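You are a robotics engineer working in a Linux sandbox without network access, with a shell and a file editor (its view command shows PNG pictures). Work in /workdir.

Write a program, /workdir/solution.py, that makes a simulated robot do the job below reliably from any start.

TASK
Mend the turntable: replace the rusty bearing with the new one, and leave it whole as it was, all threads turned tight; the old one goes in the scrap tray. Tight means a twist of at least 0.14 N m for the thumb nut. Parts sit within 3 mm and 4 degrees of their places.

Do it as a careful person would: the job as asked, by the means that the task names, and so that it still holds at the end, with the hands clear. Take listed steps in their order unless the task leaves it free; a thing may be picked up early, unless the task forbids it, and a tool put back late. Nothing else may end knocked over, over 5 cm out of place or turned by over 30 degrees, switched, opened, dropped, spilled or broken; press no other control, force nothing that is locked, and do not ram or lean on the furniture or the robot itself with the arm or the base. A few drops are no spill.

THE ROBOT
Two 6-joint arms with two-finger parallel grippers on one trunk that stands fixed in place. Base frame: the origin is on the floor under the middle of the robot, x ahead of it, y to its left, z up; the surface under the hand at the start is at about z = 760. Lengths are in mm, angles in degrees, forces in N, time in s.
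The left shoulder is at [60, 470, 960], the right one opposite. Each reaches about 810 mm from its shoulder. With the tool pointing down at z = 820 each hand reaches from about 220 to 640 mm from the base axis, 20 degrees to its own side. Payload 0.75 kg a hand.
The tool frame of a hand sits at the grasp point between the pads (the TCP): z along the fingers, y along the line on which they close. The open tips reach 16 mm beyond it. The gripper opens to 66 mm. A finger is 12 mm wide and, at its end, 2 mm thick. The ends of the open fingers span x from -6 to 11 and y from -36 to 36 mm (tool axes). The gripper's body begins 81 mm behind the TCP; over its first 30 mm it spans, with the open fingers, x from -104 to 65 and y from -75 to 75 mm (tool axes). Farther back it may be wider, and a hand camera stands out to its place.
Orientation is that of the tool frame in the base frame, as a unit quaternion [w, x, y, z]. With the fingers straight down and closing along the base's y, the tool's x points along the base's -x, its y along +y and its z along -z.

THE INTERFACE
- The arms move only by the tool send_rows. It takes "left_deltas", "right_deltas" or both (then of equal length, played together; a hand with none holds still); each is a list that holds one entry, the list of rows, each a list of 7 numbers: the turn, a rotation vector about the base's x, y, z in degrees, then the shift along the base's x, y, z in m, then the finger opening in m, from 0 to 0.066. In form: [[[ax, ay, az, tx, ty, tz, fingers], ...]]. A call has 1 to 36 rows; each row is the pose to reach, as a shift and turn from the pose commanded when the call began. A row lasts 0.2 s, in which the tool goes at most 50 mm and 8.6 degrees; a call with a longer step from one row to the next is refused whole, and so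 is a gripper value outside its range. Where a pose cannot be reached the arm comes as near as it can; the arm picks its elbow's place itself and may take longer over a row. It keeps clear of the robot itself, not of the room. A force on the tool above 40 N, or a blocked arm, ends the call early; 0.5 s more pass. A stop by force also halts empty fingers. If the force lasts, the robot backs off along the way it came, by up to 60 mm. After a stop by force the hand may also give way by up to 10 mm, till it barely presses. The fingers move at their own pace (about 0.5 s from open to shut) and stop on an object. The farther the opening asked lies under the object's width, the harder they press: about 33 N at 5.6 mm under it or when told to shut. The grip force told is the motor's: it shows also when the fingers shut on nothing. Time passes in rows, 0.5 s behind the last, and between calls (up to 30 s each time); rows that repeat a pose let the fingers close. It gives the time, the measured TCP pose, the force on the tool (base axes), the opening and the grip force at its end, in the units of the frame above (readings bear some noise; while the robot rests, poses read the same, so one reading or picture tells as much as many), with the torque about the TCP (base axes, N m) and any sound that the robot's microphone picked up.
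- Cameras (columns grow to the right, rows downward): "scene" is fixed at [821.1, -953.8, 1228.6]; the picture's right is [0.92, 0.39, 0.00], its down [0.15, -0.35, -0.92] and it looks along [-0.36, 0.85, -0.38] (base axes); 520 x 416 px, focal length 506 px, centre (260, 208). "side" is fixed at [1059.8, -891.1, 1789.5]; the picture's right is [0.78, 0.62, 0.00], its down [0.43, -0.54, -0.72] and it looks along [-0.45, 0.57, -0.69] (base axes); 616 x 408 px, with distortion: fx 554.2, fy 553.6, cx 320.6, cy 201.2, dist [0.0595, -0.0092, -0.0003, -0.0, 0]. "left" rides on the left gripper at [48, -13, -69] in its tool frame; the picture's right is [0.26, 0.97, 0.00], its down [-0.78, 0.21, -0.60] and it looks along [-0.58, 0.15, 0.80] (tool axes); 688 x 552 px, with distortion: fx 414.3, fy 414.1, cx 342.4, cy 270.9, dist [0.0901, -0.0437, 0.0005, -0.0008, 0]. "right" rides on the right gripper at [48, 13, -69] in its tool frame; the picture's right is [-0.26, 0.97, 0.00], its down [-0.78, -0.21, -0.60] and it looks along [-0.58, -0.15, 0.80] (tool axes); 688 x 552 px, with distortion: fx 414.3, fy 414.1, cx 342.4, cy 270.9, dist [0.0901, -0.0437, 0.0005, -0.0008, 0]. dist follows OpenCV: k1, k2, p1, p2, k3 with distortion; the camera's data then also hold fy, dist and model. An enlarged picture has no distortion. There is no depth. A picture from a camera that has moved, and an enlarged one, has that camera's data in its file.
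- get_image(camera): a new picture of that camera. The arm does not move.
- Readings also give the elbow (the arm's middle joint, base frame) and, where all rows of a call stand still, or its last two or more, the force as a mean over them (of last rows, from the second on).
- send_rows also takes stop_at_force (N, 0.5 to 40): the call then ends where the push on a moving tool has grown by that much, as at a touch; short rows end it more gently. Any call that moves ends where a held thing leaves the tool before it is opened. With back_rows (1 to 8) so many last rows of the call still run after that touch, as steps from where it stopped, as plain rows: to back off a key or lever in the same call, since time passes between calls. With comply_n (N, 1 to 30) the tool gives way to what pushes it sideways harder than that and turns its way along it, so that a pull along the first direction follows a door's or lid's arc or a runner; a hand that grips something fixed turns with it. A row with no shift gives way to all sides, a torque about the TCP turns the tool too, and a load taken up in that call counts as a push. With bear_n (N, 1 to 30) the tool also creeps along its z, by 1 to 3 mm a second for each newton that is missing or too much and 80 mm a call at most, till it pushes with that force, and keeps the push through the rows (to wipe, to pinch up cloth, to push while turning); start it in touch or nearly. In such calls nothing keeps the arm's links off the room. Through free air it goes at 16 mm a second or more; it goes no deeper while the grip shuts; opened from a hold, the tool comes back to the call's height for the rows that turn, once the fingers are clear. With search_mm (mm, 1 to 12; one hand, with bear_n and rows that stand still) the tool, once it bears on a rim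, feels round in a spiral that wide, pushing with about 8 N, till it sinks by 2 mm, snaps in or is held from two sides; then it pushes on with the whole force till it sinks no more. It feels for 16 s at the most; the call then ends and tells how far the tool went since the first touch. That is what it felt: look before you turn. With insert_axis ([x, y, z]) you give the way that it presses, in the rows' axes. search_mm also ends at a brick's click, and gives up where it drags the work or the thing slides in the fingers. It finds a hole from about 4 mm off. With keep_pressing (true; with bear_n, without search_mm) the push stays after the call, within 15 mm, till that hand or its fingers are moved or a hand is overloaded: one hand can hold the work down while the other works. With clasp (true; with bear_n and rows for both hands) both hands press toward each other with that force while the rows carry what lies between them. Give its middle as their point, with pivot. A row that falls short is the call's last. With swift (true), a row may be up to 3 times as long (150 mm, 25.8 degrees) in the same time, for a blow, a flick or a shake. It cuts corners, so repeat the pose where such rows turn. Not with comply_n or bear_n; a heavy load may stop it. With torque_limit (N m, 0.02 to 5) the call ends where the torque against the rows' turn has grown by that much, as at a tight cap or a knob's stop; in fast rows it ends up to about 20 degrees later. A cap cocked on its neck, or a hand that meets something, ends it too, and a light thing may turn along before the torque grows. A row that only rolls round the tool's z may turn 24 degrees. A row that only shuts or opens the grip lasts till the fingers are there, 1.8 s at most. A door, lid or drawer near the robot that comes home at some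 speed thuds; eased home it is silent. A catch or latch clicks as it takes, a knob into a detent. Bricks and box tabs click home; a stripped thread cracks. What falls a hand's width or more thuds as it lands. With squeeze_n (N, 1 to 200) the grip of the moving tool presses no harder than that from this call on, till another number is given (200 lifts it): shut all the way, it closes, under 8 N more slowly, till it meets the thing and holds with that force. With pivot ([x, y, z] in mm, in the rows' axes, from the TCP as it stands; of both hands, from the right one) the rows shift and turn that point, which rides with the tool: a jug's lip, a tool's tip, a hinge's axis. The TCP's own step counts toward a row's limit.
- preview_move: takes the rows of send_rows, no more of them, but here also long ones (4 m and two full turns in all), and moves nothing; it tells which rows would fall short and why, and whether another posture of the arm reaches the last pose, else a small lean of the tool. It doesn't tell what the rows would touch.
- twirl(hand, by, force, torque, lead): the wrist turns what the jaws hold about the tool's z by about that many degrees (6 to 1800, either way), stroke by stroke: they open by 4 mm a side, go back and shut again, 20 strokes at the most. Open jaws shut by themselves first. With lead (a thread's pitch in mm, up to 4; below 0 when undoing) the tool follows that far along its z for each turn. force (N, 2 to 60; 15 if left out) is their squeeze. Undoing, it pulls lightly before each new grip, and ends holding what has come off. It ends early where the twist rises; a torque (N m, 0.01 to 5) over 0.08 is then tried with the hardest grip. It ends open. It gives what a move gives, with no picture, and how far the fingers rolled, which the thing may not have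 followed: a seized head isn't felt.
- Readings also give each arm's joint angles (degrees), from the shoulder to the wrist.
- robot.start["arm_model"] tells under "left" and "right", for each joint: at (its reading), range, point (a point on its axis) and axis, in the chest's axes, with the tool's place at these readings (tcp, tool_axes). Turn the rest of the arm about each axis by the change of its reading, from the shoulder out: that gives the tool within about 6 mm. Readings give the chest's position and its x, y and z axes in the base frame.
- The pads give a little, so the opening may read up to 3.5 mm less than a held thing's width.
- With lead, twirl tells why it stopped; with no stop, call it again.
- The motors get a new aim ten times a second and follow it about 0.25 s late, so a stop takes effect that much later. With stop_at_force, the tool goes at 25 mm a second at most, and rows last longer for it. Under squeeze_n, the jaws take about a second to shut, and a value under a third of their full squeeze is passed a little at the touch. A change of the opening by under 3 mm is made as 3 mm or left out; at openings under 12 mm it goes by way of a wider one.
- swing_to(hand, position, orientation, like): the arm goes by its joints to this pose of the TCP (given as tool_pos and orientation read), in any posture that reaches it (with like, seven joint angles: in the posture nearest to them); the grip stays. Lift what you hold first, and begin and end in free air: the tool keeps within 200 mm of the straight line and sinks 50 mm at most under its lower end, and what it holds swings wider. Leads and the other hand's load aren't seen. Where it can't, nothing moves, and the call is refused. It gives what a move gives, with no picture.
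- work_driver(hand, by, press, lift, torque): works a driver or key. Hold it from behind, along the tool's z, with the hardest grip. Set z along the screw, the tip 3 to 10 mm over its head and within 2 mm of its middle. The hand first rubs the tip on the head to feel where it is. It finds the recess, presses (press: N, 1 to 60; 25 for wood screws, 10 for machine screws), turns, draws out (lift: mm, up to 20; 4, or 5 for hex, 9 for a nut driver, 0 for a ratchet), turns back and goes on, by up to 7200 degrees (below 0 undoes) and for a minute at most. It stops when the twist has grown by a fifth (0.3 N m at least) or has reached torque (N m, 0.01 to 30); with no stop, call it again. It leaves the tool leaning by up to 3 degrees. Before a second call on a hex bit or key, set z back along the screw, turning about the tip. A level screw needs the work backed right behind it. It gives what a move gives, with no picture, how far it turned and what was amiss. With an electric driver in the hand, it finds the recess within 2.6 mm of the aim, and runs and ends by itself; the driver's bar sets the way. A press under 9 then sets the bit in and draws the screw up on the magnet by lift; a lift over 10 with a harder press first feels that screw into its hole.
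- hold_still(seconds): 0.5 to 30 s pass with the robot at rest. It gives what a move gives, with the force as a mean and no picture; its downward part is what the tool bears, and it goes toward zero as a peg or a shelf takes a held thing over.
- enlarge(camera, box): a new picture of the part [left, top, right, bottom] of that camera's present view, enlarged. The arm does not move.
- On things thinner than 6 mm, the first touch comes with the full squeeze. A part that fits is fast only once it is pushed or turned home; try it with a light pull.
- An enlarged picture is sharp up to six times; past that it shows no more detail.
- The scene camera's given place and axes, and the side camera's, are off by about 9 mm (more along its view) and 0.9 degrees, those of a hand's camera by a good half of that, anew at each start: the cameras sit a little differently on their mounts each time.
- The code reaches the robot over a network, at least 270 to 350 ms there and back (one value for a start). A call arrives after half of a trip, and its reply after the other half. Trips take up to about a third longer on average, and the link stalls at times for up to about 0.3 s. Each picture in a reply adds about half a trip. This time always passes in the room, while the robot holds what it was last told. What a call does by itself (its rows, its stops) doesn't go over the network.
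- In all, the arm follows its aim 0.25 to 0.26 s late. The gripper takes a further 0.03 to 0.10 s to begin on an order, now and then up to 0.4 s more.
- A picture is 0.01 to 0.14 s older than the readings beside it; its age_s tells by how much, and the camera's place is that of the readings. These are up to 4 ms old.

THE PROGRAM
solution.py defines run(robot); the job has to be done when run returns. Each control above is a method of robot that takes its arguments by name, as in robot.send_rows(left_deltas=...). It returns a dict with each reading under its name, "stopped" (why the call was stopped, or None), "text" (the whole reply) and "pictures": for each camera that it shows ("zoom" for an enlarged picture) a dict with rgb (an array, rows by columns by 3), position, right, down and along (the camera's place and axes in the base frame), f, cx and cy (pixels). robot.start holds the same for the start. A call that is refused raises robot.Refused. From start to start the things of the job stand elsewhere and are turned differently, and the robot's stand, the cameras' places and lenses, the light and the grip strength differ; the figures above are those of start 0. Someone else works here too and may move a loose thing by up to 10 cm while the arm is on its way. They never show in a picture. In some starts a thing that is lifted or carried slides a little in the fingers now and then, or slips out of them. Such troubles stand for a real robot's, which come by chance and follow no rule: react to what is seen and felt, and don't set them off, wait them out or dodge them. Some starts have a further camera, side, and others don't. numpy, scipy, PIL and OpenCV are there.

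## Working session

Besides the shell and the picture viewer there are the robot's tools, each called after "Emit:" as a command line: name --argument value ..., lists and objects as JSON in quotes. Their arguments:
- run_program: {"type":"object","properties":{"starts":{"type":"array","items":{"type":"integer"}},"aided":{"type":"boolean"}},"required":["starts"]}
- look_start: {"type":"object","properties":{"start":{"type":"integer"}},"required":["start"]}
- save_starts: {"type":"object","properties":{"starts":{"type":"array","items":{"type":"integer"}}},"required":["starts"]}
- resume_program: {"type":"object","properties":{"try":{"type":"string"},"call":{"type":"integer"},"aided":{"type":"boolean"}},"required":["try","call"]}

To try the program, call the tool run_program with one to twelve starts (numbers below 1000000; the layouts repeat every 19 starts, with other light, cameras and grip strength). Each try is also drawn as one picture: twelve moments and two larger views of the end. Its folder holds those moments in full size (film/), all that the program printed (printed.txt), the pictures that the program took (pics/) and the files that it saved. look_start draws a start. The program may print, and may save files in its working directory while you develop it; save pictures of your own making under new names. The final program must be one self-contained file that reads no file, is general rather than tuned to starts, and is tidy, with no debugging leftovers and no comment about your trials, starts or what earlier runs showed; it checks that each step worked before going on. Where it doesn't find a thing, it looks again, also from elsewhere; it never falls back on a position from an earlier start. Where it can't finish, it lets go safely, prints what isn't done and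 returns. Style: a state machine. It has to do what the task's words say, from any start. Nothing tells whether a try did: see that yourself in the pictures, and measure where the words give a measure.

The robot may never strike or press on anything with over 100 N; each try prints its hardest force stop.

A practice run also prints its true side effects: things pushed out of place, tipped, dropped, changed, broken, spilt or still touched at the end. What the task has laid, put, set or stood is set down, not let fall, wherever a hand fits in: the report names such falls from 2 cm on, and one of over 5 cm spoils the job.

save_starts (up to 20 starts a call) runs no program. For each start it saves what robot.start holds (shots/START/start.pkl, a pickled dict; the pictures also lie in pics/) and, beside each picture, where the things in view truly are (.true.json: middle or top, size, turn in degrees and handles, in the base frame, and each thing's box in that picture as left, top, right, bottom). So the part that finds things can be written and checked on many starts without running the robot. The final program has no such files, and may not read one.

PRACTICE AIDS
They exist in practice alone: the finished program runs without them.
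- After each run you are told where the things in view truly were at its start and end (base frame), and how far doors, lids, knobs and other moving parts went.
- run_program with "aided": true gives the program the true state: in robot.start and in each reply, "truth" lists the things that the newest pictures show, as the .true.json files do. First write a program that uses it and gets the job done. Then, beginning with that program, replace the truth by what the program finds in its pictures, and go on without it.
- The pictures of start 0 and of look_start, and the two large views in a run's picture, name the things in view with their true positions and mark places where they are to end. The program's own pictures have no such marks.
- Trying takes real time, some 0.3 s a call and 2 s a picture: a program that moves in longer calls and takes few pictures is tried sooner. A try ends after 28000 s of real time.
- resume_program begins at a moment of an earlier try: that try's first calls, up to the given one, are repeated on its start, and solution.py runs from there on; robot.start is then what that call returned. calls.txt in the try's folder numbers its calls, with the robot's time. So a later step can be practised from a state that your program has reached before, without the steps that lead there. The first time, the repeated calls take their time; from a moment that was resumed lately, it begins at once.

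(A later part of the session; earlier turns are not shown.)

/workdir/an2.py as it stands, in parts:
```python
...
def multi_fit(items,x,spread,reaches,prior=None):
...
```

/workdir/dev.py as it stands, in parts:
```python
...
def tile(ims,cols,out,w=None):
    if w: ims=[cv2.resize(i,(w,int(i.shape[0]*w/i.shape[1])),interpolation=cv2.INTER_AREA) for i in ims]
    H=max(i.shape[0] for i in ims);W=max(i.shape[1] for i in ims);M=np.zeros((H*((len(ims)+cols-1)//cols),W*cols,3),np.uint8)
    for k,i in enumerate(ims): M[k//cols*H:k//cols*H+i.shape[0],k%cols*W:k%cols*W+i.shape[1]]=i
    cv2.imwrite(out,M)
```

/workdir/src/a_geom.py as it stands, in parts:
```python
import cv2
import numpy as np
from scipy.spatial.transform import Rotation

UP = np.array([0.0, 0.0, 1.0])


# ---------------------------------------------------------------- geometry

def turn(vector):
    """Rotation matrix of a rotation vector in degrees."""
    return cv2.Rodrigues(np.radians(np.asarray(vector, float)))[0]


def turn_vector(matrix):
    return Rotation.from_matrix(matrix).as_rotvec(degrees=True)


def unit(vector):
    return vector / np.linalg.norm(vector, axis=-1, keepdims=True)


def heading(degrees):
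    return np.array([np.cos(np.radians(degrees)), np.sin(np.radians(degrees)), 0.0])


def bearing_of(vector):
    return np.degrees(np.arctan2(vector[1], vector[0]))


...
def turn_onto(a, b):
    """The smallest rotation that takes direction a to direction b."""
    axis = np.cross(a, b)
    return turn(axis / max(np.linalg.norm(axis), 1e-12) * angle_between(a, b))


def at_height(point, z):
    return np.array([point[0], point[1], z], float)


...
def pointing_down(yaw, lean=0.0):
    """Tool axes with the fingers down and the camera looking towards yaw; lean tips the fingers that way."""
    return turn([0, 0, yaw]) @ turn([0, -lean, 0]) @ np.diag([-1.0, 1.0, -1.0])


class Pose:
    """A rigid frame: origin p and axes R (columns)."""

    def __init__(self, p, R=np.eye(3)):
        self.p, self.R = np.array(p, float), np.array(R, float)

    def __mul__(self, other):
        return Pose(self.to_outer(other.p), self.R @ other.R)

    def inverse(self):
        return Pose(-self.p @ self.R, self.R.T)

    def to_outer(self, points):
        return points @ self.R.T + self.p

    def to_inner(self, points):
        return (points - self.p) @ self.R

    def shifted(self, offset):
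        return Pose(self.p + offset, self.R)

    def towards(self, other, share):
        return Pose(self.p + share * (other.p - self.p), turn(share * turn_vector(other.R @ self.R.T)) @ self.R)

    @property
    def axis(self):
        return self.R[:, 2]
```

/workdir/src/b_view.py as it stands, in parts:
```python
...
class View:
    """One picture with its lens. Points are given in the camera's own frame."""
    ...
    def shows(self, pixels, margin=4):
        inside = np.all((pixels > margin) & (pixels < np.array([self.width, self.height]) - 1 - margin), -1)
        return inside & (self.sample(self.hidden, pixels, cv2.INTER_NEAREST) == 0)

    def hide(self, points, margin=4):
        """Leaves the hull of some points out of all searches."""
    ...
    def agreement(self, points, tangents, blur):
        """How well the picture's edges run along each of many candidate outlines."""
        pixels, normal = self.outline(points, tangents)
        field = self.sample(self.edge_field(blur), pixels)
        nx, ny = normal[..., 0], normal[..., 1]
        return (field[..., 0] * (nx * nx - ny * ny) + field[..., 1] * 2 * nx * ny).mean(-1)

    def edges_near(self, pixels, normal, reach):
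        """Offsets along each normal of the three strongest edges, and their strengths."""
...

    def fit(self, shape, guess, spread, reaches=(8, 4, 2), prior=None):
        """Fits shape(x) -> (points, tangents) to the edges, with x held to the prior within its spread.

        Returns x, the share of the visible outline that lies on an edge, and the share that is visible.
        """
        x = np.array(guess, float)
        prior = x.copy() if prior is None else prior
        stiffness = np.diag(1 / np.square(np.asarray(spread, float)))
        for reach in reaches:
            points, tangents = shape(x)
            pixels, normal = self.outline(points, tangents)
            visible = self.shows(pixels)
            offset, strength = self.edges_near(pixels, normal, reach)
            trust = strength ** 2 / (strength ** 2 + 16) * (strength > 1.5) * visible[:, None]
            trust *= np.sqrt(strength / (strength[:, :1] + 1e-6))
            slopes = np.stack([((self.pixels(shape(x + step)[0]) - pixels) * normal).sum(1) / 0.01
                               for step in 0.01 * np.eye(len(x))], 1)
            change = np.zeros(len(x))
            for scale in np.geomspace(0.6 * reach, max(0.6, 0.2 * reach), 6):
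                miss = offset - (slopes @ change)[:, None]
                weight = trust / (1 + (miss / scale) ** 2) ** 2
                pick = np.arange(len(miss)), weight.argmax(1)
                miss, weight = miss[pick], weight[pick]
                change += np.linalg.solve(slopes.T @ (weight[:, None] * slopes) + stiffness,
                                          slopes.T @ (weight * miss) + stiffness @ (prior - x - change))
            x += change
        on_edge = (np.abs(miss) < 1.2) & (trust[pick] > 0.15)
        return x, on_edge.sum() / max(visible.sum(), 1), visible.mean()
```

```bash
cd /workdir
cat > src/c_arm.py <<'E'


# ---------------------------------------------------------------- arms

JOINTS = [0, 1, 3, 4, 5, 6]     # the third reading is no joint
TIP = 16.0                      # the fingertips' reach beyond the TCP
WIDE = 66.0


def finger_outline(opening):
    """The straight edges of both fingers that the hand's camera sees, in tool axes."""
    front, back = np.array([7.95, opening / 2 - 0.1, TIP]), np.array([-2.15, opening / 2 - 0.1, TIP])
    outer = front + [0, 1.6, 0]
    edges = [(outer, outer + [5.75, 13.4, -30], 20), (front, back, 10), (back, back + [-10.55, 2.9, -30], 20)]
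    return join([line(a * [1, k, 1], b * [1, k, 1], n) for k in (-1, 1) for a, b, n in edges])


def finger_hulls(opening):
    blade = np.array([[8, 0, TIP], [-2.2, 0, TIP], [8, 1.6, TIP], [18, 24, -36], [18, 5, -36],
                      [-23, 6, -44], [-23, 27, -44]])
    root = np.array([[18, 5, -34], [26, 5, -40], [28, 5, -50], [26, 28, -40], [28, 30, -50], [18, 26, -34],
                     [-23, 6, -44], [-23, 30, -50], [-28, 7, -62], [15, 7, -62]])
    return [(part + [0, opening / 2, 0]) * [1, k, 1] for k in (-1, 1) for part in (blade, root)]


class Arm:
    """One arm. Poses are true ones: the motors' readings, mended by what the hand's camera has shown.

    A joint only moves once its aim lies beyond its friction, so each aim is sent ahead by that much.
    """

    def __init__(self, robot, side):
        self.robot, self.side = robot, side
        start, model = robot.start, robot.start["arm_model"][side]
        chest = np.array(start["chest position"])
        self.zero = np.array(model["at"])[JOINTS]
        self.limits = np.array(model["range"])[JOINTS]
        self.axes = unit(np.array(model["axis"])[JOINTS])
        self.points = np.array(model["point"])[JOINTS] + chest
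        self.home = Pose(np.array(model["tcp"]) + chest, Rotation.from_matrix(np.array(model["tool_axes"]).T).as_matrix())
        self.shoulder = self.points[1]
        self.outward = np.sign(self.shoulder[1])
        camera = View(start["pictures"][side]).stated
        self.mount = self.stated_mount = Pose([48, -13 * self.outward, -69], self.home.R.T @ camera.R)
        self.camera_bias = camera.p - (self.home * self.mount).p
        self.offsets = np.zeros(6)
        self.doubt = np.diag(np.square([0.5, 1.0, 1.5, 2.5, 2.5, 3.5]))
        self.q = self.zero.copy()
        self.read(start)
        self.aim = self.q.copy()
        self.sag = np.array([0.0, 0.0, -0.75, 0.0, 0.25, 0.0])
        self.friction = np.array([0.17, 1.15, 0.5, 0.2, 0.3, 0.25])
        self.grip = WIDE

    # -- kinematics

    def chain(self, q):
        """The tool's pose at these joint angles, and its change (mm, degrees) per degree of each."""
        link, axes, points = Pose(np.zeros(3)), [], []
        for axis, point, angle in zip(self.axes, self.points, q - self.zero):
            axes.append(link.R @ axis)
            points.append(link.to_outer(point))
            rotation = turn(axis * angle)
            link = link * Pose(point - rotation @ point, rotation)
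        tool = link * self.home
        return tool, np.vstack([np.radians(np.cross(axes, tool.p - points)).T, np.transpose(axes)])

    def solve(self, pose, near):
        """Joint angles of a pose in the posture of near, or None."""
        q = np.array(near, float)
        for _ in range(60):
            tool, jacobian = self.chain(q)
            miss = np.append(pose.p - tool.p, turn_vector(pose.R @ tool.R.T))
            if np.abs(miss).max() < 1e-3:
                return q
            step = np.linalg.solve(jacobian.T @ jacobian + 1e-5 * np.eye(6), jacobian.T @ miss)
            q += step * min(1.0, 15 / np.abs(step).max())
            q[2] = max(q[2], 4.0)
        return None

    @property
    def pose(self):
        return self.chain(self.q + self.offsets)[0]

    # -- readings

    def read(self, reply):
        key = self.side + "_"
        q = np.array(reply[key + "joint angles"])[JOINTS]
        tool, jacobian = self.chain(q)
        rows = np.vstack([jacobian[:3] / 0.2, np.eye(6) / 0.04])
        misses = np.append((np.array(reply[key + "tool_pos"]) - tool.p) / 0.2, np.zeros(6))
        self.q = q + np.linalg.lstsq(rows, misses, rcond=None)[0]
        self.opening = reply[key + "grip_width"]
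        self.grip_force = reply[key + "gripper_force"]
        self.moment = np.array(reply[key + "moment"])
        self.reply = reply

    def look(self):
        view = View(self.robot.get_image(camera=self.side)["pictures"][self.side])
        stated_tool = view.stated.shifted(-self.camera_bias) * self.stated_mount.inverse()
        q = self.solve(stated_tool, self.q)
        if q is not None:
            self.q = q
        view.pose = self.pose * self.mount
        view.opening = self.opening
        return view

    def look_past_fingers(self):
        view = self.look()
        for hull in finger_hulls(self.opening):
            view.hide(self.mount.to_inner(hull))
        return view

    # -- calibration

    def fit_mount(self, views):
        """Finds the camera's true place on the hand from the fingers' outlines."""
        shifts = lattice(np.arange(-15, 15.1, 1.5), np.arange(-15, 15.1, 1.5), np.arange(-15, 15.1, 1.5))
        score = 0
        for view in views:
            points, tangents = finger_outline(view.opening)
            seen = self.stated_mount.to_inner(points[None, ::2] - shifts[:, None])
            score = score + view.agreement(seen, tangents[::2] @ self.stated_mount.R, 4)

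        def mount(x):
            return Pose(self.stated_mount.p + x[:3], turn(x[3:]) @ self.stated_mount.R)

        def shape(view):
            points, tangents = finger_outline(view.opening)
            return lambda x: (mount(x).to_inner(points), tangents @ mount(x).R)

        found = fit_outlines([(view, shape(view)) for view in views], np.append(shifts[score.argmax()], np.zeros(3)),
                             [30, 30, 30, 1, 1, 1], (12, 8, 5, 3, 2, 2))
        if found.support > 0.7:
            self.mount = mount(found.x)
        return found.support > 0.7

    def calibrate(self, view, seen, level, place=None, blur=(0.3, 0.15)):
        """Mends the joints' offsets so that a disc that was seen lies flat at its level (and place).

        Returns the disc's pose under the new offsets.
        """
        in_camera = view.pose.inverse() * seen
        known = slice(0 if place is not None else 2, 5)
        wanted = np.array([*(seen.p if place is None else place)[:2], level, 0, 0])

        def miss(offsets):
            disc = self.chain(self.q + offsets)[0] * self.mount * in_camera
            return (np.append(disc.p, np.degrees(disc.axis[:2])) - wanted)[known]

        self.doubt += np.eye(6) * 0.12 ** 2
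        noise = np.diag(np.square([blur[0]] * 3 + [blur[1]] * 2))[known, known]
        slopes = np.stack([(miss(self.offsets + step) - miss(self.offsets)) / 0.01 for step in 0.01 * np.eye(6)], 1)
        gain = self.doubt @ slopes.T @ np.linalg.inv(slopes @ self.doubt @ slopes.T + noise)
        before = self.offsets
        for _ in range(3):
            self.offsets = before - gain @ (miss(self.offsets) - slopes @ (self.offsets - before))
        self.doubt -= gain @ slopes @ self.doubt
        view.pose = self.pose * self.mount
        return view.pose * in_camera

    # -- motion

    def send(self, aims, **options):
        """Plays rows of joint aims and returns why the robot stopped them, or None."""
        for first in range(0, len(aims), 36):
            origin, rows = self.chain(self.aim)[0], []
            for aim in aims[first:first + 36]:
                pose = self.chain(aim)[0]
                rows.append([*turn_vector(pose.R @ origin.R.T).tolist(), *((pose.p - origin.p) / 1000).tolist(),
                             self.grip / 1000])
            self.read(self.robot.send_rows(**{self.side + "_deltas": [rows]}, **options))
            self.aim = aim
            if self.reply["stopped"]:
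                self.aim = self.q + self.sag
                return self.reply["stopped"]
        return None

    def follow(self, poses, learn=True, **options):
        """Goes through true poses, one a row. Returns why it was stopped, or None."""
        goal, aim, way, aims = self.q, self.aim, np.zeros(6), []
        for pose in poses:
            q = self.solve(pose, goal + self.offsets)
            if q is None or np.any(q - self.offsets < self.limits[:, 0]) or np.any(q - self.offsets > self.limits[:, 1]):
                raise Trouble("the %s arm can't reach %s" % (self.side, np.round(pose.p)))
            change = q - self.offsets - goal
            moving = np.abs(change) > 0.04
            way = np.where(moving, np.sign(change), way)
            goal = np.where(moving, goal + change, goal)
            ahead = np.where(moving, goal + self.sag + way * self.friction, aim)
            slack = np.where(moving, ahead - change - aim, 0)
            if np.abs(slack).max() > 0.7 and not aims:
                aims.append(aim + 0.8 * slack)
            count = self.rows_needed(aims[-1] if aims else aim, ahead)
            origin = aims[-1] if aims else aim
            aims += [origin + (ahead - origin) * (k + 1) / count for k in range(count)]
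            aim = ahead
        before = self.q
        stopped = self.send(aims, **options)
        if learn and not stopped:
            self.learn_friction(way, self.q - before, len(poses) > 1)
        return stopped

    def rows_needed(self, a, b):
        a, b = self.chain(a)[0], self.chain(b)[0]
        return int(max(np.linalg.norm(b.p - a.p) / 46, np.linalg.norm(turn_vector(b.R @ a.R.T)) / 8)) + 1

    def learn_friction(self, way, moved, long_move):
        lead = self.aim - self.q - self.sag
        surprise = lead - way * self.friction
        dragged = (way != 0) & ((way * moved > 0.08) | long_move | (way * surprise > 0))
        surprise = np.where(dragged, surprise, lead - np.clip(lead, -self.friction, self.friction))
        self.sag += 0.6 * surprise
        self.friction = np.clip(self.friction + 0.2 * way * surprise * dragged, 0.05, [0.4, 2.2, 1.0, 0.5, 0.6, 0.5])

    def move(self, pose, step=30.0, **options):
        """Goes straight to a pose, step mm a row."""
        origin = self.pose
        count = int(max(np.linalg.norm(pose.p - origin.p) / step,
                        np.linalg.norm(turn_vector(pose.R @ origin.R.T)) / min(7.0, step / 2))) + 1
        return self.follow([origin.towards(pose, (k + 1) / count) for k in range(count)], **options)

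    def settle(self, pose, within=0.6, step=15.0, tries=6):
        """Goes to a pose in free air and trims till the fingertips are within so many mm."""
        for _ in range(tries):
            now = self.pose
            miss = (now.p + TIP * now.axis - pose.p - TIP * pose.axis) * [1, 1, 0.6]
            if np.linalg.norm(miss) < within and np.linalg.norm(turn_vector(pose.R @ now.R.T)) < within:
                return True
            if self.move(pose, step):
                raise Trouble("the %s arm ran into something" % self.side)
        return False

    def set_grip(self, opening, rows=2, **options):
        self.grip = float(np.clip(opening, 0, WIDE))
        return self.send([self.aim] * rows, **options)
E
python3 - <<'E'
s=open('src/b_view.py').read()
i=s.index('    def fit(self')
s=s[:i].rstrip()+'''


Fit = namedtuple("Fit", "x support visible")


def fit_outlines(sights, guess, spread, reaches, prior=None):
    """Fits x so that in each (view, shape) the outline shape(x) -> (points, tangents) lies on edges.

    x is held to the prior within its spread. support is the share of the visible outline that found an edge.
    """
    x = np.array(guess, float)
    prior = x.copy() if prior is None else prior
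    stiffness = np.diag(1 / np.square(np.asarray(spread, float)))
    for reach in reaches:
        parts = []
        for view, shape in sights:
            pixels, normal = view.outline(*shape(x))
            slopes = np.stack([((view.pixels(shape(x + step)[0]) - pixels) * normal).sum(1) / 0.01
                               for step in 0.01 * np.eye(len(x))], 1)
            parts.append((slopes, view.shows(pixels), *view.edges_near(pixels, normal, reach)))
        slopes, visible, offset, strength = map(np.concatenate, zip(*parts))
        trust = strength ** 2 / (strength ** 2 + 16) * (strength > 1.5) * visible[:, None]
        trust *= np.sqrt(strength / (strength[:, :1] + 1e-6))
        change = np.zeros(len(x))
        for scale in np.geomspace(0.6 * reach, max(0.6, 0.2 * reach), 6):
            miss = offset - (slopes @ change)[:, None]
            weight = trust / (1 + (miss / scale) ** 2) ** 2
            pick = np.arange(len(miss)), weight.argmax(1)
            miss, weight = miss[pick], weight[pick]
            change += np.linalg.solve(slopes.T @ (weight[:, None] * slopes) + stiffness,
                                      slopes.T @ (weight * miss) + stiffness @ (prior - x - change))
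        x += change
    on_edge = (np.abs(miss) < 1.2) & (trust[pick] > 0.15)
    return Fit(x, on_edge.sum() / max(visible.sum(), 1), visible.mean())
'''
open('src/b_view.py','w').write(s)
s=open('src/a_geom.py').read()
s=s.replace('import cv2\n','from collections import namedtuple\n\nimport cv2\n').replace('''UP = np.array([0.0, 0.0, 1.0])
''','''UP = np.array([0.0, 0.0, 1.0])


class Trouble(Exception):
    """A step did not work out."""
''').replace('''class Pose:''','''def lattice(*ranges):
    return np.stack(np.meshgrid(*ranges), -1).reshape(-1, len(ranges))


def line(a, b, count):
    """An outline (points, tangents) along a straight edge, without its very ends."""
    a, b = np.asarray(a, float), np.asarray(b, float)
    return a + np.linspace(0.1, 0.9, count)[:, None] * (b - a), np.tile(unit(b - a), (count, 1))


def arc(radius, z, count, middle=0.0, half=180.0):
    angles = np.radians(middle + half * ((2 * np.arange(count) + 1) / count - 1))
    x, y = np.cos(angles), np.sin(angles)
    return np.stack([radius * x, radius * y, np.full(count, z)], 1), np.stack([-y, x, 0 * x], 1)


def join(outlines):
    return tuple(map(np.concatenate, zip(*outlines)))


class Pose:''')
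open('src/a_geom.py','w').write(s)
E
cat > src/d_parts.py <<'E'


# ---------------------------------------------------------------- the round parts

class Part:
    """A round part. Its frame lies in the middle of its top, with z along its axis.

    rims are circles (radius, z) that show all round, skirts are circles that show on the camera's side only,
    and shafts are cylinders (radius, z, z) that show as two lines.
    """

    def __init__(self, name, radius, height, rims, skirts=(), shafts=()):
        self.name, self.radius, self.height = name, radius, height
        self.rims, self.skirts, self.shafts = rims, skirts, shafts

    def outline(self, eye):
        """The edges that show from eye, in the part's frame."""
        side, distance = bearing_of(eye), max(np.hypot(eye[0], eye[1]), 1e-6)

        def half_seen(radius):
            return np.degrees(np.arccos(min(radius / distance, 1.0)))

        edges = [arc(radius, z, int(16 + 1.4 * radius)) for radius, z in self.rims]
        edges += [arc(radius, z, int((16 + 1.4 * radius) * half_seen(radius) / 180), side, half_seen(radius))
                  for radius, z in self.skirts if half_seen(radius) > 30]
        for radius, low, high in self.shafts:
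            for sign in (-1, 1):
                foot = radius * heading(side + sign * half_seen(radius))
                edges.append(line(foot + low * UP, foot + high * UP, int(3 + (high - low) / 3)))
        return join(edges)


Sighting = namedtuple("Sighting", "pose support visible")


def refine(view, part, guess, shift=(20, 20, 20), tilt=5.0, reaches=(8, 5, 3, 2), prior=None):
    """Fits a part's pose to the edges near a guess; shift and tilt say how far it may leave the prior."""
    prior = prior or guess
    points, tangents = part.outline(guess.to_inner(view.pose.p))

    def pose(x):
        return Pose(guess.p + x[:3], guess.R @ turn([x[3], x[4], 0]))

    def shape(x):
        placed = view.pose.inverse() * pose(x)
        return placed.to_outer(points), tangents @ placed.R.T

    lean = turn_vector(turn_onto(UP, guess.R.T @ prior.axis))
    found = fit_outlines([(view, shape)], np.zeros(5), [*shift, tilt, tilt], reaches, np.append(prior.p - guess.p, lean[:2]))
    return Sighting(pose(found.x), found.support, found.visible)


def candidates(view, part, guess, across, rise=0.0, count=4):
    """The places within across mm of a guess (and rise mm above or below) where a part's outline fits best."""
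    pixel = np.linalg.norm(guess.p - view.pose.p) / view.focal[0]
    step = max(3.5 * pixel, across / 45)
    steps = np.arange(-(across // step), across // step + 1) * step
    heights = np.linspace(-rise, rise, 1 + 2 * int(np.ceil(rise * part.radius / (3.5 * view.focal[0] * pixel ** 2))))
    ray = (guess.p - view.pose.p) / min(guess.p[2] - view.pose.p[2], -30)
    grid = lattice(steps, steps, heights)
    shifts = grid * [1, 1, 0] + grid[:, 2:] * ray
    points, tangents = part.outline(guess.to_inner(view.pose.p))
    every = len(points) // 50 + 1
    points, tangents = view.pose.to_inner(guess.to_outer(points[::every])), tangents[::every] @ guess.R.T @ view.pose.R
    blur = float(np.clip(np.round(0.6 * step / pixel), 2, 6))
    score = np.concatenate([view.agreement(points + block[:, None] @ view.pose.R, tangents, blur)
                            for block in np.array_split(shifts, len(shifts) // 4000 + 1)])
    found = []
    for _ in range(count):
        best = score.argmax()
        found.append(guess.shifted(shifts[best]))
        score[np.linalg.norm(grid[:, :2] - grid[best, :2], axis=1) < 2.2 * step] = -np.inf
    return found


def search(view, part, guess, across, rise=0.0, tilt=1.0):
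    """The best fit of a part around a guess."""
    found = [refine(view, part, start, (50, 50, max(rise, 0.3)), tilt, (10, 6, 4, 2, 2), at_level(start, guess.p[2]))
             for start in candidates(view, part, guess, across, rise)]
    return max(found, key=lambda sighting: sighting.support * sighting.visible ** 0.5)


def at_level(pose, z):
    return Pose(at_height(pose.p, z), pose.R)


BAT = Part("wooden bat", 78, 22, rims=[(77.9, -1.0), (21.75, -1.3)], skirts=[(77.9, -21.5)])
E
cat > devrun.py <<'E'


# ---- development harness
import pickle, traceback, time
np.set_printoptions(suppress=True, precision=2, linewidth=200)
LOG = []
def truth(r, name):
    for t in r.get('truth') or []:
        if t['name'] == name: return t
def tpos(r, name):
    t = truth(r, name); return np.array([*t['centre'][:2], t['foot_top_z'][1]])
def err(arm, pose):
    n = arm.pose; return np.r_[n.p - pose.p, turn_vector(n.R @ pose.R.T)]
def instrument(robot):
    look, send = Arm.look, Arm.send
    def look2(self):
        v = look(self)
        LOG.append(dict(kind='pic', side=self.side, cam=(v.pose.p, v.pose.R), mount=(self.mount.p, self.mount.R), w=self.opening, q=self.q.copy(), offsets=self.offsets.copy(), n=len(LOG)))
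        return v
    def send2(self, aims, **o):
        q0 = self.q.copy(); a0 = self.aim.copy(); s = send(self, aims, **o)
        LOG.append(dict(kind='rows', side=self.side, q0=q0, a0=a0, aims=np.array(aims), q=self.q.copy(), sag=self.sag.copy(), fr=self.friction.copy(), o=o, pose=(self.pose.p, self.pose.R), r={k: v for k, v in self.reply.items() if k != 'pictures'}))
        if s: print('STOP', s)
        return s
    Arm.look, Arm.send = look2, send2
    LOG.append(dict(kind='start', r={k: v for k, v in robot.start.items() if k != 'pictures'}))
def run(robot):
    instrument(robot)
    try: main(robot)
    except Exception: print(traceback.format_exc())
    pickle.dump(LOG, open('log.pkl', 'wb'))
E
cat > e4.py <<'E'
def main(robot):
    L=Arm(robot,'left');R=Arm(robot,'right');c=tpos(robot.start,'wooden bat')
    R.move(Pose([260,-190,1080],pointing_down(0)))
    L.move(Pose(at_height(c+[-40,90,0],1000),pointing_down(-30,-10)))
    v1=L.look();L.set_grip(30);v2=L.look();L.set_grip(66)
    print('mount',L.fit_mount([v1,v2]),L.mount.p,turn_vector(L.mount.R@L.stated_mount.R.T))
    place=None;g=Pose(c)
    for d,yaw,lean in (([-20,40,130],-30,-15),([-50,0,90],0,0),([0,70,80],-90,0),([0,0,60],-45,0)):
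        L.move(Pose(c+d,pointing_down(yaw,lean)));v=L.look_past_fingers()
        s=search(v,BAT,g,25,12,5);print(s.pose.p,s.pose.axis,s.support,s.visible)
        g=L.calibrate(v,s.pose,878,place);place=g.p;print('   ',g.p,g.axis,L.offsets)
    rng=np.random.default_rng(0);base=at_height(place,935)
    for i in range(14):
        T=Pose(base+rng.uniform(-1,1,3)*(3 if i%2 else 15),pointing_down(-45))
        for k in range(4):
            L.move(T,10);print(i,k,err(L,T))
        print('   sag',L.sag,'fr',L.friction)
    for z in list(range(905,966,6))+list(range(965,904,-6)):
        T=Pose(at_height(base,z),pointing_down(-45));L.move(T,10);print('z',z,err(L,T))
E
cat src/[a-f]_*.py devrun.py e4.py > solution.py
```

```text
(no output)
```

Emit:
run_program --starts '[8]' --aided true

```text
start 8: the program ran to its end; ended at 120 s after 92 calls; force stops 0; side effects: none; picture: runs/006_start8/film.png
truly, at the start (base frame, mm): turntable foot middle [434.0, 73.0, 824.0], turned -108.0 degrees; new bearing middle [374.0, -150.0, 776.0], turned -100.0 degrees; turntable plate middle [434.0, 73.0, 843.0], turned -108.0 degrees; wooden bat middle [434.0, 73.0, 867.0], turned -108.0 degrees; thumb nut middle [434.0, 73.0, 872.0], turned -108.0 degrees; rusty bearing middle [434.0, 73.0, 816.0], turned -108.0 degrees; whirler scrap top [462.0, -177.0, 774.0], turned -90.0 degrees; scrap tray middle [462.0, -177.0, 783.0], turned -90.0 degrees; repair board middle [401.0, 47.0, 778.0], turned -90.0 degrees
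truly, at the end (base frame, mm): turntable foot middle [434.0, 73.0, 824.0], turned -108.0 degrees; new bearing middle [374.0, -150.0, 776.0], turned -100.0 degrees; turntable plate middle [434.0, 73.0, 843.0], turned -108.0 degrees; wooden bat middle [434.0, 73.0, 867.0], turned -108.0 degrees; thumb nut middle [434.0, 73.0, 872.0], turned -108.0 degrees; rusty bearing middle [434.0, 73.0, 816.0], turned -108.0 degrees; whirler scrap top [462.0, -177.0, 774.0], turned -90.0 degrees; repair board middle [401.0, 47.0, 778.0], turned -90.0 degrees; scrap tray middle [462.0, -177.0, 783.0], turned -90.0 degrees; painted plate middle [699.0, -18.0, 771.0], turned -90.0 degrees; phone middle [659.0, 283.0, 765.0], turned -126.0 degrees; palette middle [799.0, 142.0, 766.0], turned -52.0 degrees
  1.41 0.24 0.12 0.05 0.14]
8 0 [-0.3   0.67 -6.64  0.38  0.36  0.18]
8 1 [-0.4   0.5   1.32 -0.12  0.    0.19]
8 2 [ 0.31  1.37 -0.23  0.17  0.03  0.05]
8 3 [ 1.16  0.41 -0.63  0.12  0.12  0.27]
   sag [ 0.32 -1.12 -0.02 -0.71 -0.05  0.14] fr [0.11 1.24 0.38 0.1  0.16 0.16]
9 0 [-1.24  0.2   0.37 -0.02  0.27  0.15]
9 1 [ 0.44 -0.74  0.55 -0.36 -0.22 -0.23]
9 2 [ 0.59  0.36  0.42 -0.13 -0.1  -0.07]
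9 3 [-0.09  1.27  0.22  0.12  0.14  0.04]
   sag [ 0.38 -0.79 -0.44 -0.79  0.17  0.32] fr [0.13 1.29 0.45 0.12 0.1  0.18]
10 0 [-0.76 -1.07  1.99 -0.19 -0.2  -0.11]
10 1 [-0.01 -0.89  1.19 -0.16 -0.28  0.03]
10 2 [ 0.42 -0.36  0.51 -0.08 -0.24 -0.01]
10 3 [ 0.2   0.21 -1.01  0.02 -0.1   0.03]
   sag [ 0.22 -0.49 -0.7  -0.67  0.64  0.28] fr [0.13 1.4  0.54 0.16 0.22 0.18]
11 0 [-2.08 -0.55 -0.65  0.29  0.7  -0.12]
11 1 [-1.83  1.52  0.24  0.44  0.44 -0.16]
11 2 [ 0.73 -0.14 -1.23 -0.01 -0.15 -0.03]
11 3 [ 1.94 -0.36  0.89 -0.23 -0.36  0.25]
   sag [ 0.15 -0.78 -0.26 -0.8   0.    0.3 ] fr [0.12 1.46 0.62 0.12 0.16 0.19]
12 0 [-0.91  0.11 -0.66 -0.07  0.07  0.27]
12 1 [ 0.77  1.07 -1.95  0.47  0.2  -0.14]
12 2 [ 0.67  1.66 -0.17 -0.14 -0.26  0.33]
12 3 [ 0.86  0.39 -1.49  0.13  0.13  0.09]
   sag [ 0.28 -0.81 -0.69 -0.68  0.24  0.13] fr [0.17 1.18 0.22 0.08 0.05 0.16]
13 0 [-1.17  1.6   0.15  0.19  0.32 -0.31]
13 1 [-0.18 -1.01  0.3  -0.04 -0.02  0.14]
13 2 [ 1.47  0.28  1.21 -0.08 -0.07  0.15]
13 3 [ 0.7  -0.49 -0.03 -0.12 -0.1  -0.16]
   sag [ 0.36 -0.89 -0.35 -0.69 -0.05  0.22] fr [0.14 1.24 0.36 0.08 0.15 0.2 ]
z 905 [-0.63 -0.41  1.84 -0.13 -0.13 -0.23]
z 911 [-1.53  1.11 -2.51  0.29  0.31 -0.07]
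z 917 [ 0.06 -0.01  2.39 -0.23 -0.1   0.1 ]
z 923 [ 0.43 -0.45 -0.93 -0.26 -0.13 -0.31]
z 929 [ 0.45  0.53 -1.11  0.09  0.23 -0.03]
z 935 [ 2.04 -1.05  4.82 -0.27 -0.12  0.27]
z 941 [ 1.17 -1.08 -1.77 -0.16 -0.03  0.09]
z 947 [-1.04 -0.99 -0.27  0.27 -0.05 -0.18]
z 953 [-1.22 -0.15 -1.82  0.16 -0.13 -0.12]
z 959 [-0.21  1.74 -2.73  0.3   0.71  0.06]
z 965 [-0.43 -0.16 -0.18 -0.04  0.11  0.04]
z 965 [-0.74 -0.43  4.01 -0.17 -0.33 -0.07]
z 959 [-0.11 -0.29  0.89  0.12 -0.16 -0.14]
z 953 [ 1.31  0.73  2.47 -0.18  0.1   0.17]
z 947 [-0.05  0.66 -0.95 -0.06 -0.2   0.16]
z 941 [-0.59 -0.12 -0.18 -0.16 -0.29 -0.04]
z 935 [-1.    0.05 -1.02  0.36  0.22 -0.05]
z 929 [ 0.08 -1.39  2.56 -0.22 -0.09 -0.11]
z 923 [ 0.92  1.21 -0.57 -0.15 -0.    0.16]
z 917 [ 0.58  1.44 -1.86  0.08  0.23  0.15]
z 911 [ 0.1  -0.77  1.13  0.02 -0.12 -0.04]
z 905 [-0.66 -0.05 -0.87  0.1  -0.04  0.05]
```

```bash
cd /workdir; ls; wc -l src/*; cat src/a_geom.py src/b_view.py
```

```text
an1.py
an2.py
an3.py
an4.py
ba.py
dev.py
devrun.py
e1.py
e2.py
e3.py
e4.py
kin.py
lib0.py
mont.py
pics
runs
shots
solution.py
src
start0
tmp
  107 src/a_geom.py
  130 src/b_view.py
  237 src/c_arm.py
   87 src/d_parts.py
  561 total
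from collections import namedtuple

import cv2
import numpy as np
from scipy.spatial.transform import Rotation

UP = np.array([0.0, 0.0, 1.0])


class Trouble(Exception):
    """A step did not work out."""


# ---------------------------------------------------------------- geometry

def turn(vector):
    """Rotation matrix of a rotation vector in degrees."""
    return cv2.Rodrigues(np.radians(np.asarray(vector, float)))[0]


def turn_vector(matrix):
    return Rotation.from_matrix(matrix).as_rotvec(degrees=True)


def unit(vector):
    return vector / np.linalg.norm(vector, axis=-1, keepdims=True)


def heading(degrees):
    return np.array([np.cos(np.radians(degrees)), np.sin(np.radians(degrees)), 0.0])


def bearing_of(vector):
    return np.degrees(np.arctan2(vector[1], vector[0]))


def angle_between(a, b):
    return np.degrees(np.arccos(np.clip(unit(a) @ unit(b), -1, 1)))


def turn_onto(a, b):
    """The smallest rotation that takes direction a to direction b."""
    axis = np.cross(a, b)
    return turn(axis / max(np.linalg.norm(axis), 1e-12) * angle_between(a, b))


def at_height(point, z):
    return np.array([point[0], point[1], z], float)


def gap(a, b):
    """Horizontal distance of two points."""
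    return float(np.hypot(a[0] - b[0], a[1] - b[1]))


def pointing_down(yaw, lean=0.0):
    """Tool axes with the fingers down and the camera looking towards yaw; lean tips the fingers that way."""
    return turn([0, 0, yaw]) @ turn([0, -lean, 0]) @ np.diag([-1.0, 1.0, -1.0])


def lattice(*ranges):
    return np.stack(np.meshgrid(*ranges), -1).reshape(-1, len(ranges))


def line(a, b, count):
    """An outline (points, tangents) along a straight edge, without its very ends."""
    a, b = np.asarray(a, float), np.asarray(b, float)
    return a + np.linspace(0.1, 0.9, count)[:, None] * (b - a), np.tile(unit(b - a), (count, 1))


def arc(radius, z, count, middle=0.0, half=180.0):
    angles = np.radians(middle + half * ((2 * np.arange(count) + 1) / count - 1))
    x, y = np.cos(angles), np.sin(angles)
    return np.stack([radius * x, radius * y, np.full(count, z)], 1), np.stack([-y, x, 0 * x], 1)


def join(outlines):
    return tuple(map(np.concatenate, zip(*outlines)))


class Pose:
    """A rigid frame: origin p and axes R (columns)."""

    def __init__(self, p, R=np.eye(3)):
        self.p, self.R = np.array(p, float), np.array(R, float)

    def __mul__(self, other):
        return Pose(self.to_outer(other.p), self.R @ other.R)

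    def inverse(self):
        return Pose(-self.p @ self.R, self.R.T)

    def to_outer(self, points):
        return points @ self.R.T + self.p

    def to_inner(self, points):
        return (points - self.p) @ self.R

    def shifted(self, offset):
        return Pose(self.p + offset, self.R)

    def towards(self, other, share):
        return Pose(self.p + share * (other.p - self.p), turn(share * turn_vector(other.R @ self.R.T)) @ self.R)

    @property
    def axis(self):
        return self.R[:, 2]


# ---------------------------------------------------------------- pictures

class View:
    """One picture with its lens. Points are given in the camera's own frame."""

    def __init__(self, picture):
        self.rgb = np.asarray(picture["rgb"], np.float32)
        self.height, self.width = self.rgb.shape[:2]
        self.focal = np.array([picture["f"], picture.get("fy", picture["f"])], float)
        self.centre = np.array([picture["cx"], picture["cy"]], float) - 0.5
        self.dist = np.array(picture.get("dist", np.zeros(5)), float)
        axes = np.array([picture["right"], picture["down"], picture["along"]], float).T
        self.stated = self.pose = Pose(picture["position"], Rotation.from_matrix(axes).as_matrix())
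        self.tone = cv2.GaussianBlur(100 * np.log(self.rgb + 25), (0, 0), 0.8)
        self.hidden = np.zeros((self.height, self.width), np.uint8)
        self.fields = {}

    def pixels(self, points):
        xy = np.clip(points[..., :2] / np.maximum(points[..., 2:], 1.0), -3, 3)
        k1, k2, p1, p2, k3 = self.dist
        x, y = xy[..., 0], xy[..., 1]
        r2 = np.minimum(x * x + y * y, 1.5)
        gain = 1 + r2 * (k1 + r2 * (k2 + r2 * k3))
        bent = np.stack([x * gain + 2 * p1 * x * y + p2 * (r2 + 2 * x * x),
                         y * gain + p1 * (r2 + 2 * y * y) + 2 * p2 * x * y], -1)
        return bent * self.focal + self.centre

    def project(self, points):
        """Pixels of points in the base frame."""
        return self.pixels(self.pose.to_inner(np.asarray(points, float)))

    def on_level(self, pixel, z):
        """The point at height z that is seen at a pixel."""
        lens = np.array([[self.focal[0], 0, self.centre[0]], [0, self.focal[1], self.centre[1]], [0, 0, 1]])
        xy = cv2.undistortPoints(np.array(pixel, float).reshape(1, 1, 2), lens, self.dist).ravel()
        ray = self.pose.R @ np.append(xy, 1)
        return self.pose.p + ray * (z - self.pose.p[2]) / min(ray[2], -1e-3)

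    @staticmethod
    def sample(image, pixels, mode=cv2.INTER_LINEAR, outside=0):
        flat = np.asarray(pixels, np.float32).reshape(-1, 2)
        grid = np.pad(flat, ((0, -len(flat) % 1024), (0, 0))).reshape(-1, 1024, 2)
        found = cv2.remap(image, grid, None, mode, borderValue=outside)
        return found.reshape(-1, *image.shape[2:])[:len(flat)].reshape(pixels.shape[:-1] + image.shape[2:])

    def shows(self, pixels, margin=4):
        inside = np.all((pixels > margin) & (pixels < np.array([self.width, self.height]) - 1 - margin), -1)
        return inside & (self.sample(self.hidden, pixels, cv2.INTER_NEAREST) == 0)

    def hide(self, points, margin=4):
        """Leaves the hull of some points out of all searches."""
        points = points[points[:, 2] > 3]
        if len(points) > 2:
            hull = cv2.convexHull(np.round(self.pixels(points)).astype(np.int32))
            cv2.fillConvexPoly(self.hidden, hull, 1)
            cv2.polylines(self.hidden, [hull], True, 1, 2 * margin)
            self.fields = {}

    def edge_field(self, blur):
        """The direction of edges as a doubled angle, of length 1 on a clear edge."""
        if blur not in self.fields:
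            dx = cv2.Sobel(self.tone, cv2.CV_32F, 1, 0, scale=1 / 8)
            dy = cv2.Sobel(self.tone, cv2.CV_32F, 0, 1, scale=1 / 8)
            xx, yy, xy = (dx * dx).sum(2), (dy * dy).sum(2), (dx * dy).sum(2)
            field = np.dstack([xx - yy, 2 * xy]) / (xx + yy + 16)[..., None] * (self.hidden == 0)[..., None]
            self.fields[blur] = cv2.GaussianBlur(field, (0, 0), blur)
        return self.fields[blur]

    def outline(self, points, tangents):
        pixels = self.pixels(points)
        along = self.pixels(points + 0.1 * tangents) - pixels + 1e-9
        return pixels, unit(np.stack([-along[..., 1], along[..., 0]], -1))

    def agreement(self, points, tangents, blur):
        """How well the picture's edges run along each of many candidate outlines."""
        pixels, normal = self.outline(points, tangents)
        field = self.sample(self.edge_field(blur), pixels)
        nx, ny = normal[..., 0], normal[..., 1]
        return (field[..., 0] * (nx * nx - ny * ny) + field[..., 1] * 2 * nx * ny).mean(-1)

    def edges_near(self, pixels, normal, reach):
        """Offsets along each normal of the three strongest edges, and their strengths."""
        steps = np.arange(-reach - 1.5, reach + 1.51, 0.5)
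        line = pixels[:, None] + steps[:, None] * normal[:, None]
        side = np.stack([normal[:, 1], -normal[:, 0]], -1)[:, None]
        profile = sum(self.sample(self.tone, line + k * side) for k in (-3, -1.5, 0, 1.5, 3)) / 5
        level = np.exp(profile / 100)
        slope = np.linalg.norm(level[:, 4:] - level[:, :-4], axis=2) / 2
        left, mid, right = slope[:, :-2], slope[:, 1:-1], slope[:, 2:]
        offset = steps[3:-3] + 0.25 * (left - right) / np.minimum(left - 2 * mid + right, -1e-6)
        strength = 100 * mid / level[:, 3:-3].mean(2)
        strength *= (mid > left) & (mid >= right) & self.shows(line[:, 3:-3])
        best = np.argsort(-strength, 1)[:, :3]
        return np.take_along_axis(offset, best, 1), np.take_along_axis(strength, best, 1)


Fit = namedtuple("Fit", "x support visible")


def fit_outlines(sights, guess, spread, reaches, prior=None):
    """Fits x so that in each (view, shape) the outline shape(x) -> (points, tangents) lies on edges.

    x is held to the prior within its spread. support is the share of the visible outline that found an edge.
    """
    x = np.array(guess, float)
    prior = x.copy() if prior is None else prior
    stiffness = np.diag(1 / np.square(np.asarray(spread, float)))
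    for reach in reaches:
        parts = []
        for view, shape in sights:
            pixels, normal = view.outline(*shape(x))
            slopes = np.stack([((view.pixels(shape(x + step)[0]) - pixels) * normal).sum(1) / 0.01
                               for step in 0.01 * np.eye(len(x))], 1)
            parts.append((slopes, view.shows(pixels), *view.edges_near(pixels, normal, reach)))
        slopes, visible, offset, strength = map(np.concatenate, zip(*parts))
        trust = strength ** 2 / (strength ** 2 + 16) * (strength > 1.5) * visible[:, None]
        trust *= np.sqrt(strength / (strength[:, :1] + 1e-6))
        change = np.zeros(len(x))
        for scale in np.geomspace(0.6 * reach, max(0.6, 0.2 * reach), 6):
            miss = offset - (slopes @ change)[:, None]
            weight = trust / (1 + (miss / scale) ** 2) ** 2
            pick = np.arange(len(miss)), weight.argmax(1)
            miss, weight = miss[pick], weight[pick]
            change += np.linalg.solve(slopes.T @ (weight[:, None] * slopes) + stiffness,
                                      slopes.T @ (weight * miss) + stiffness @ (prior - x - change))
        x += change
    on_edge = (np.abs(miss) < 1.2) & (trust[pick] > 0.15)
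    return Fit(x, on_edge.sum() / max(visible.sum(), 1), visible.mean())
```

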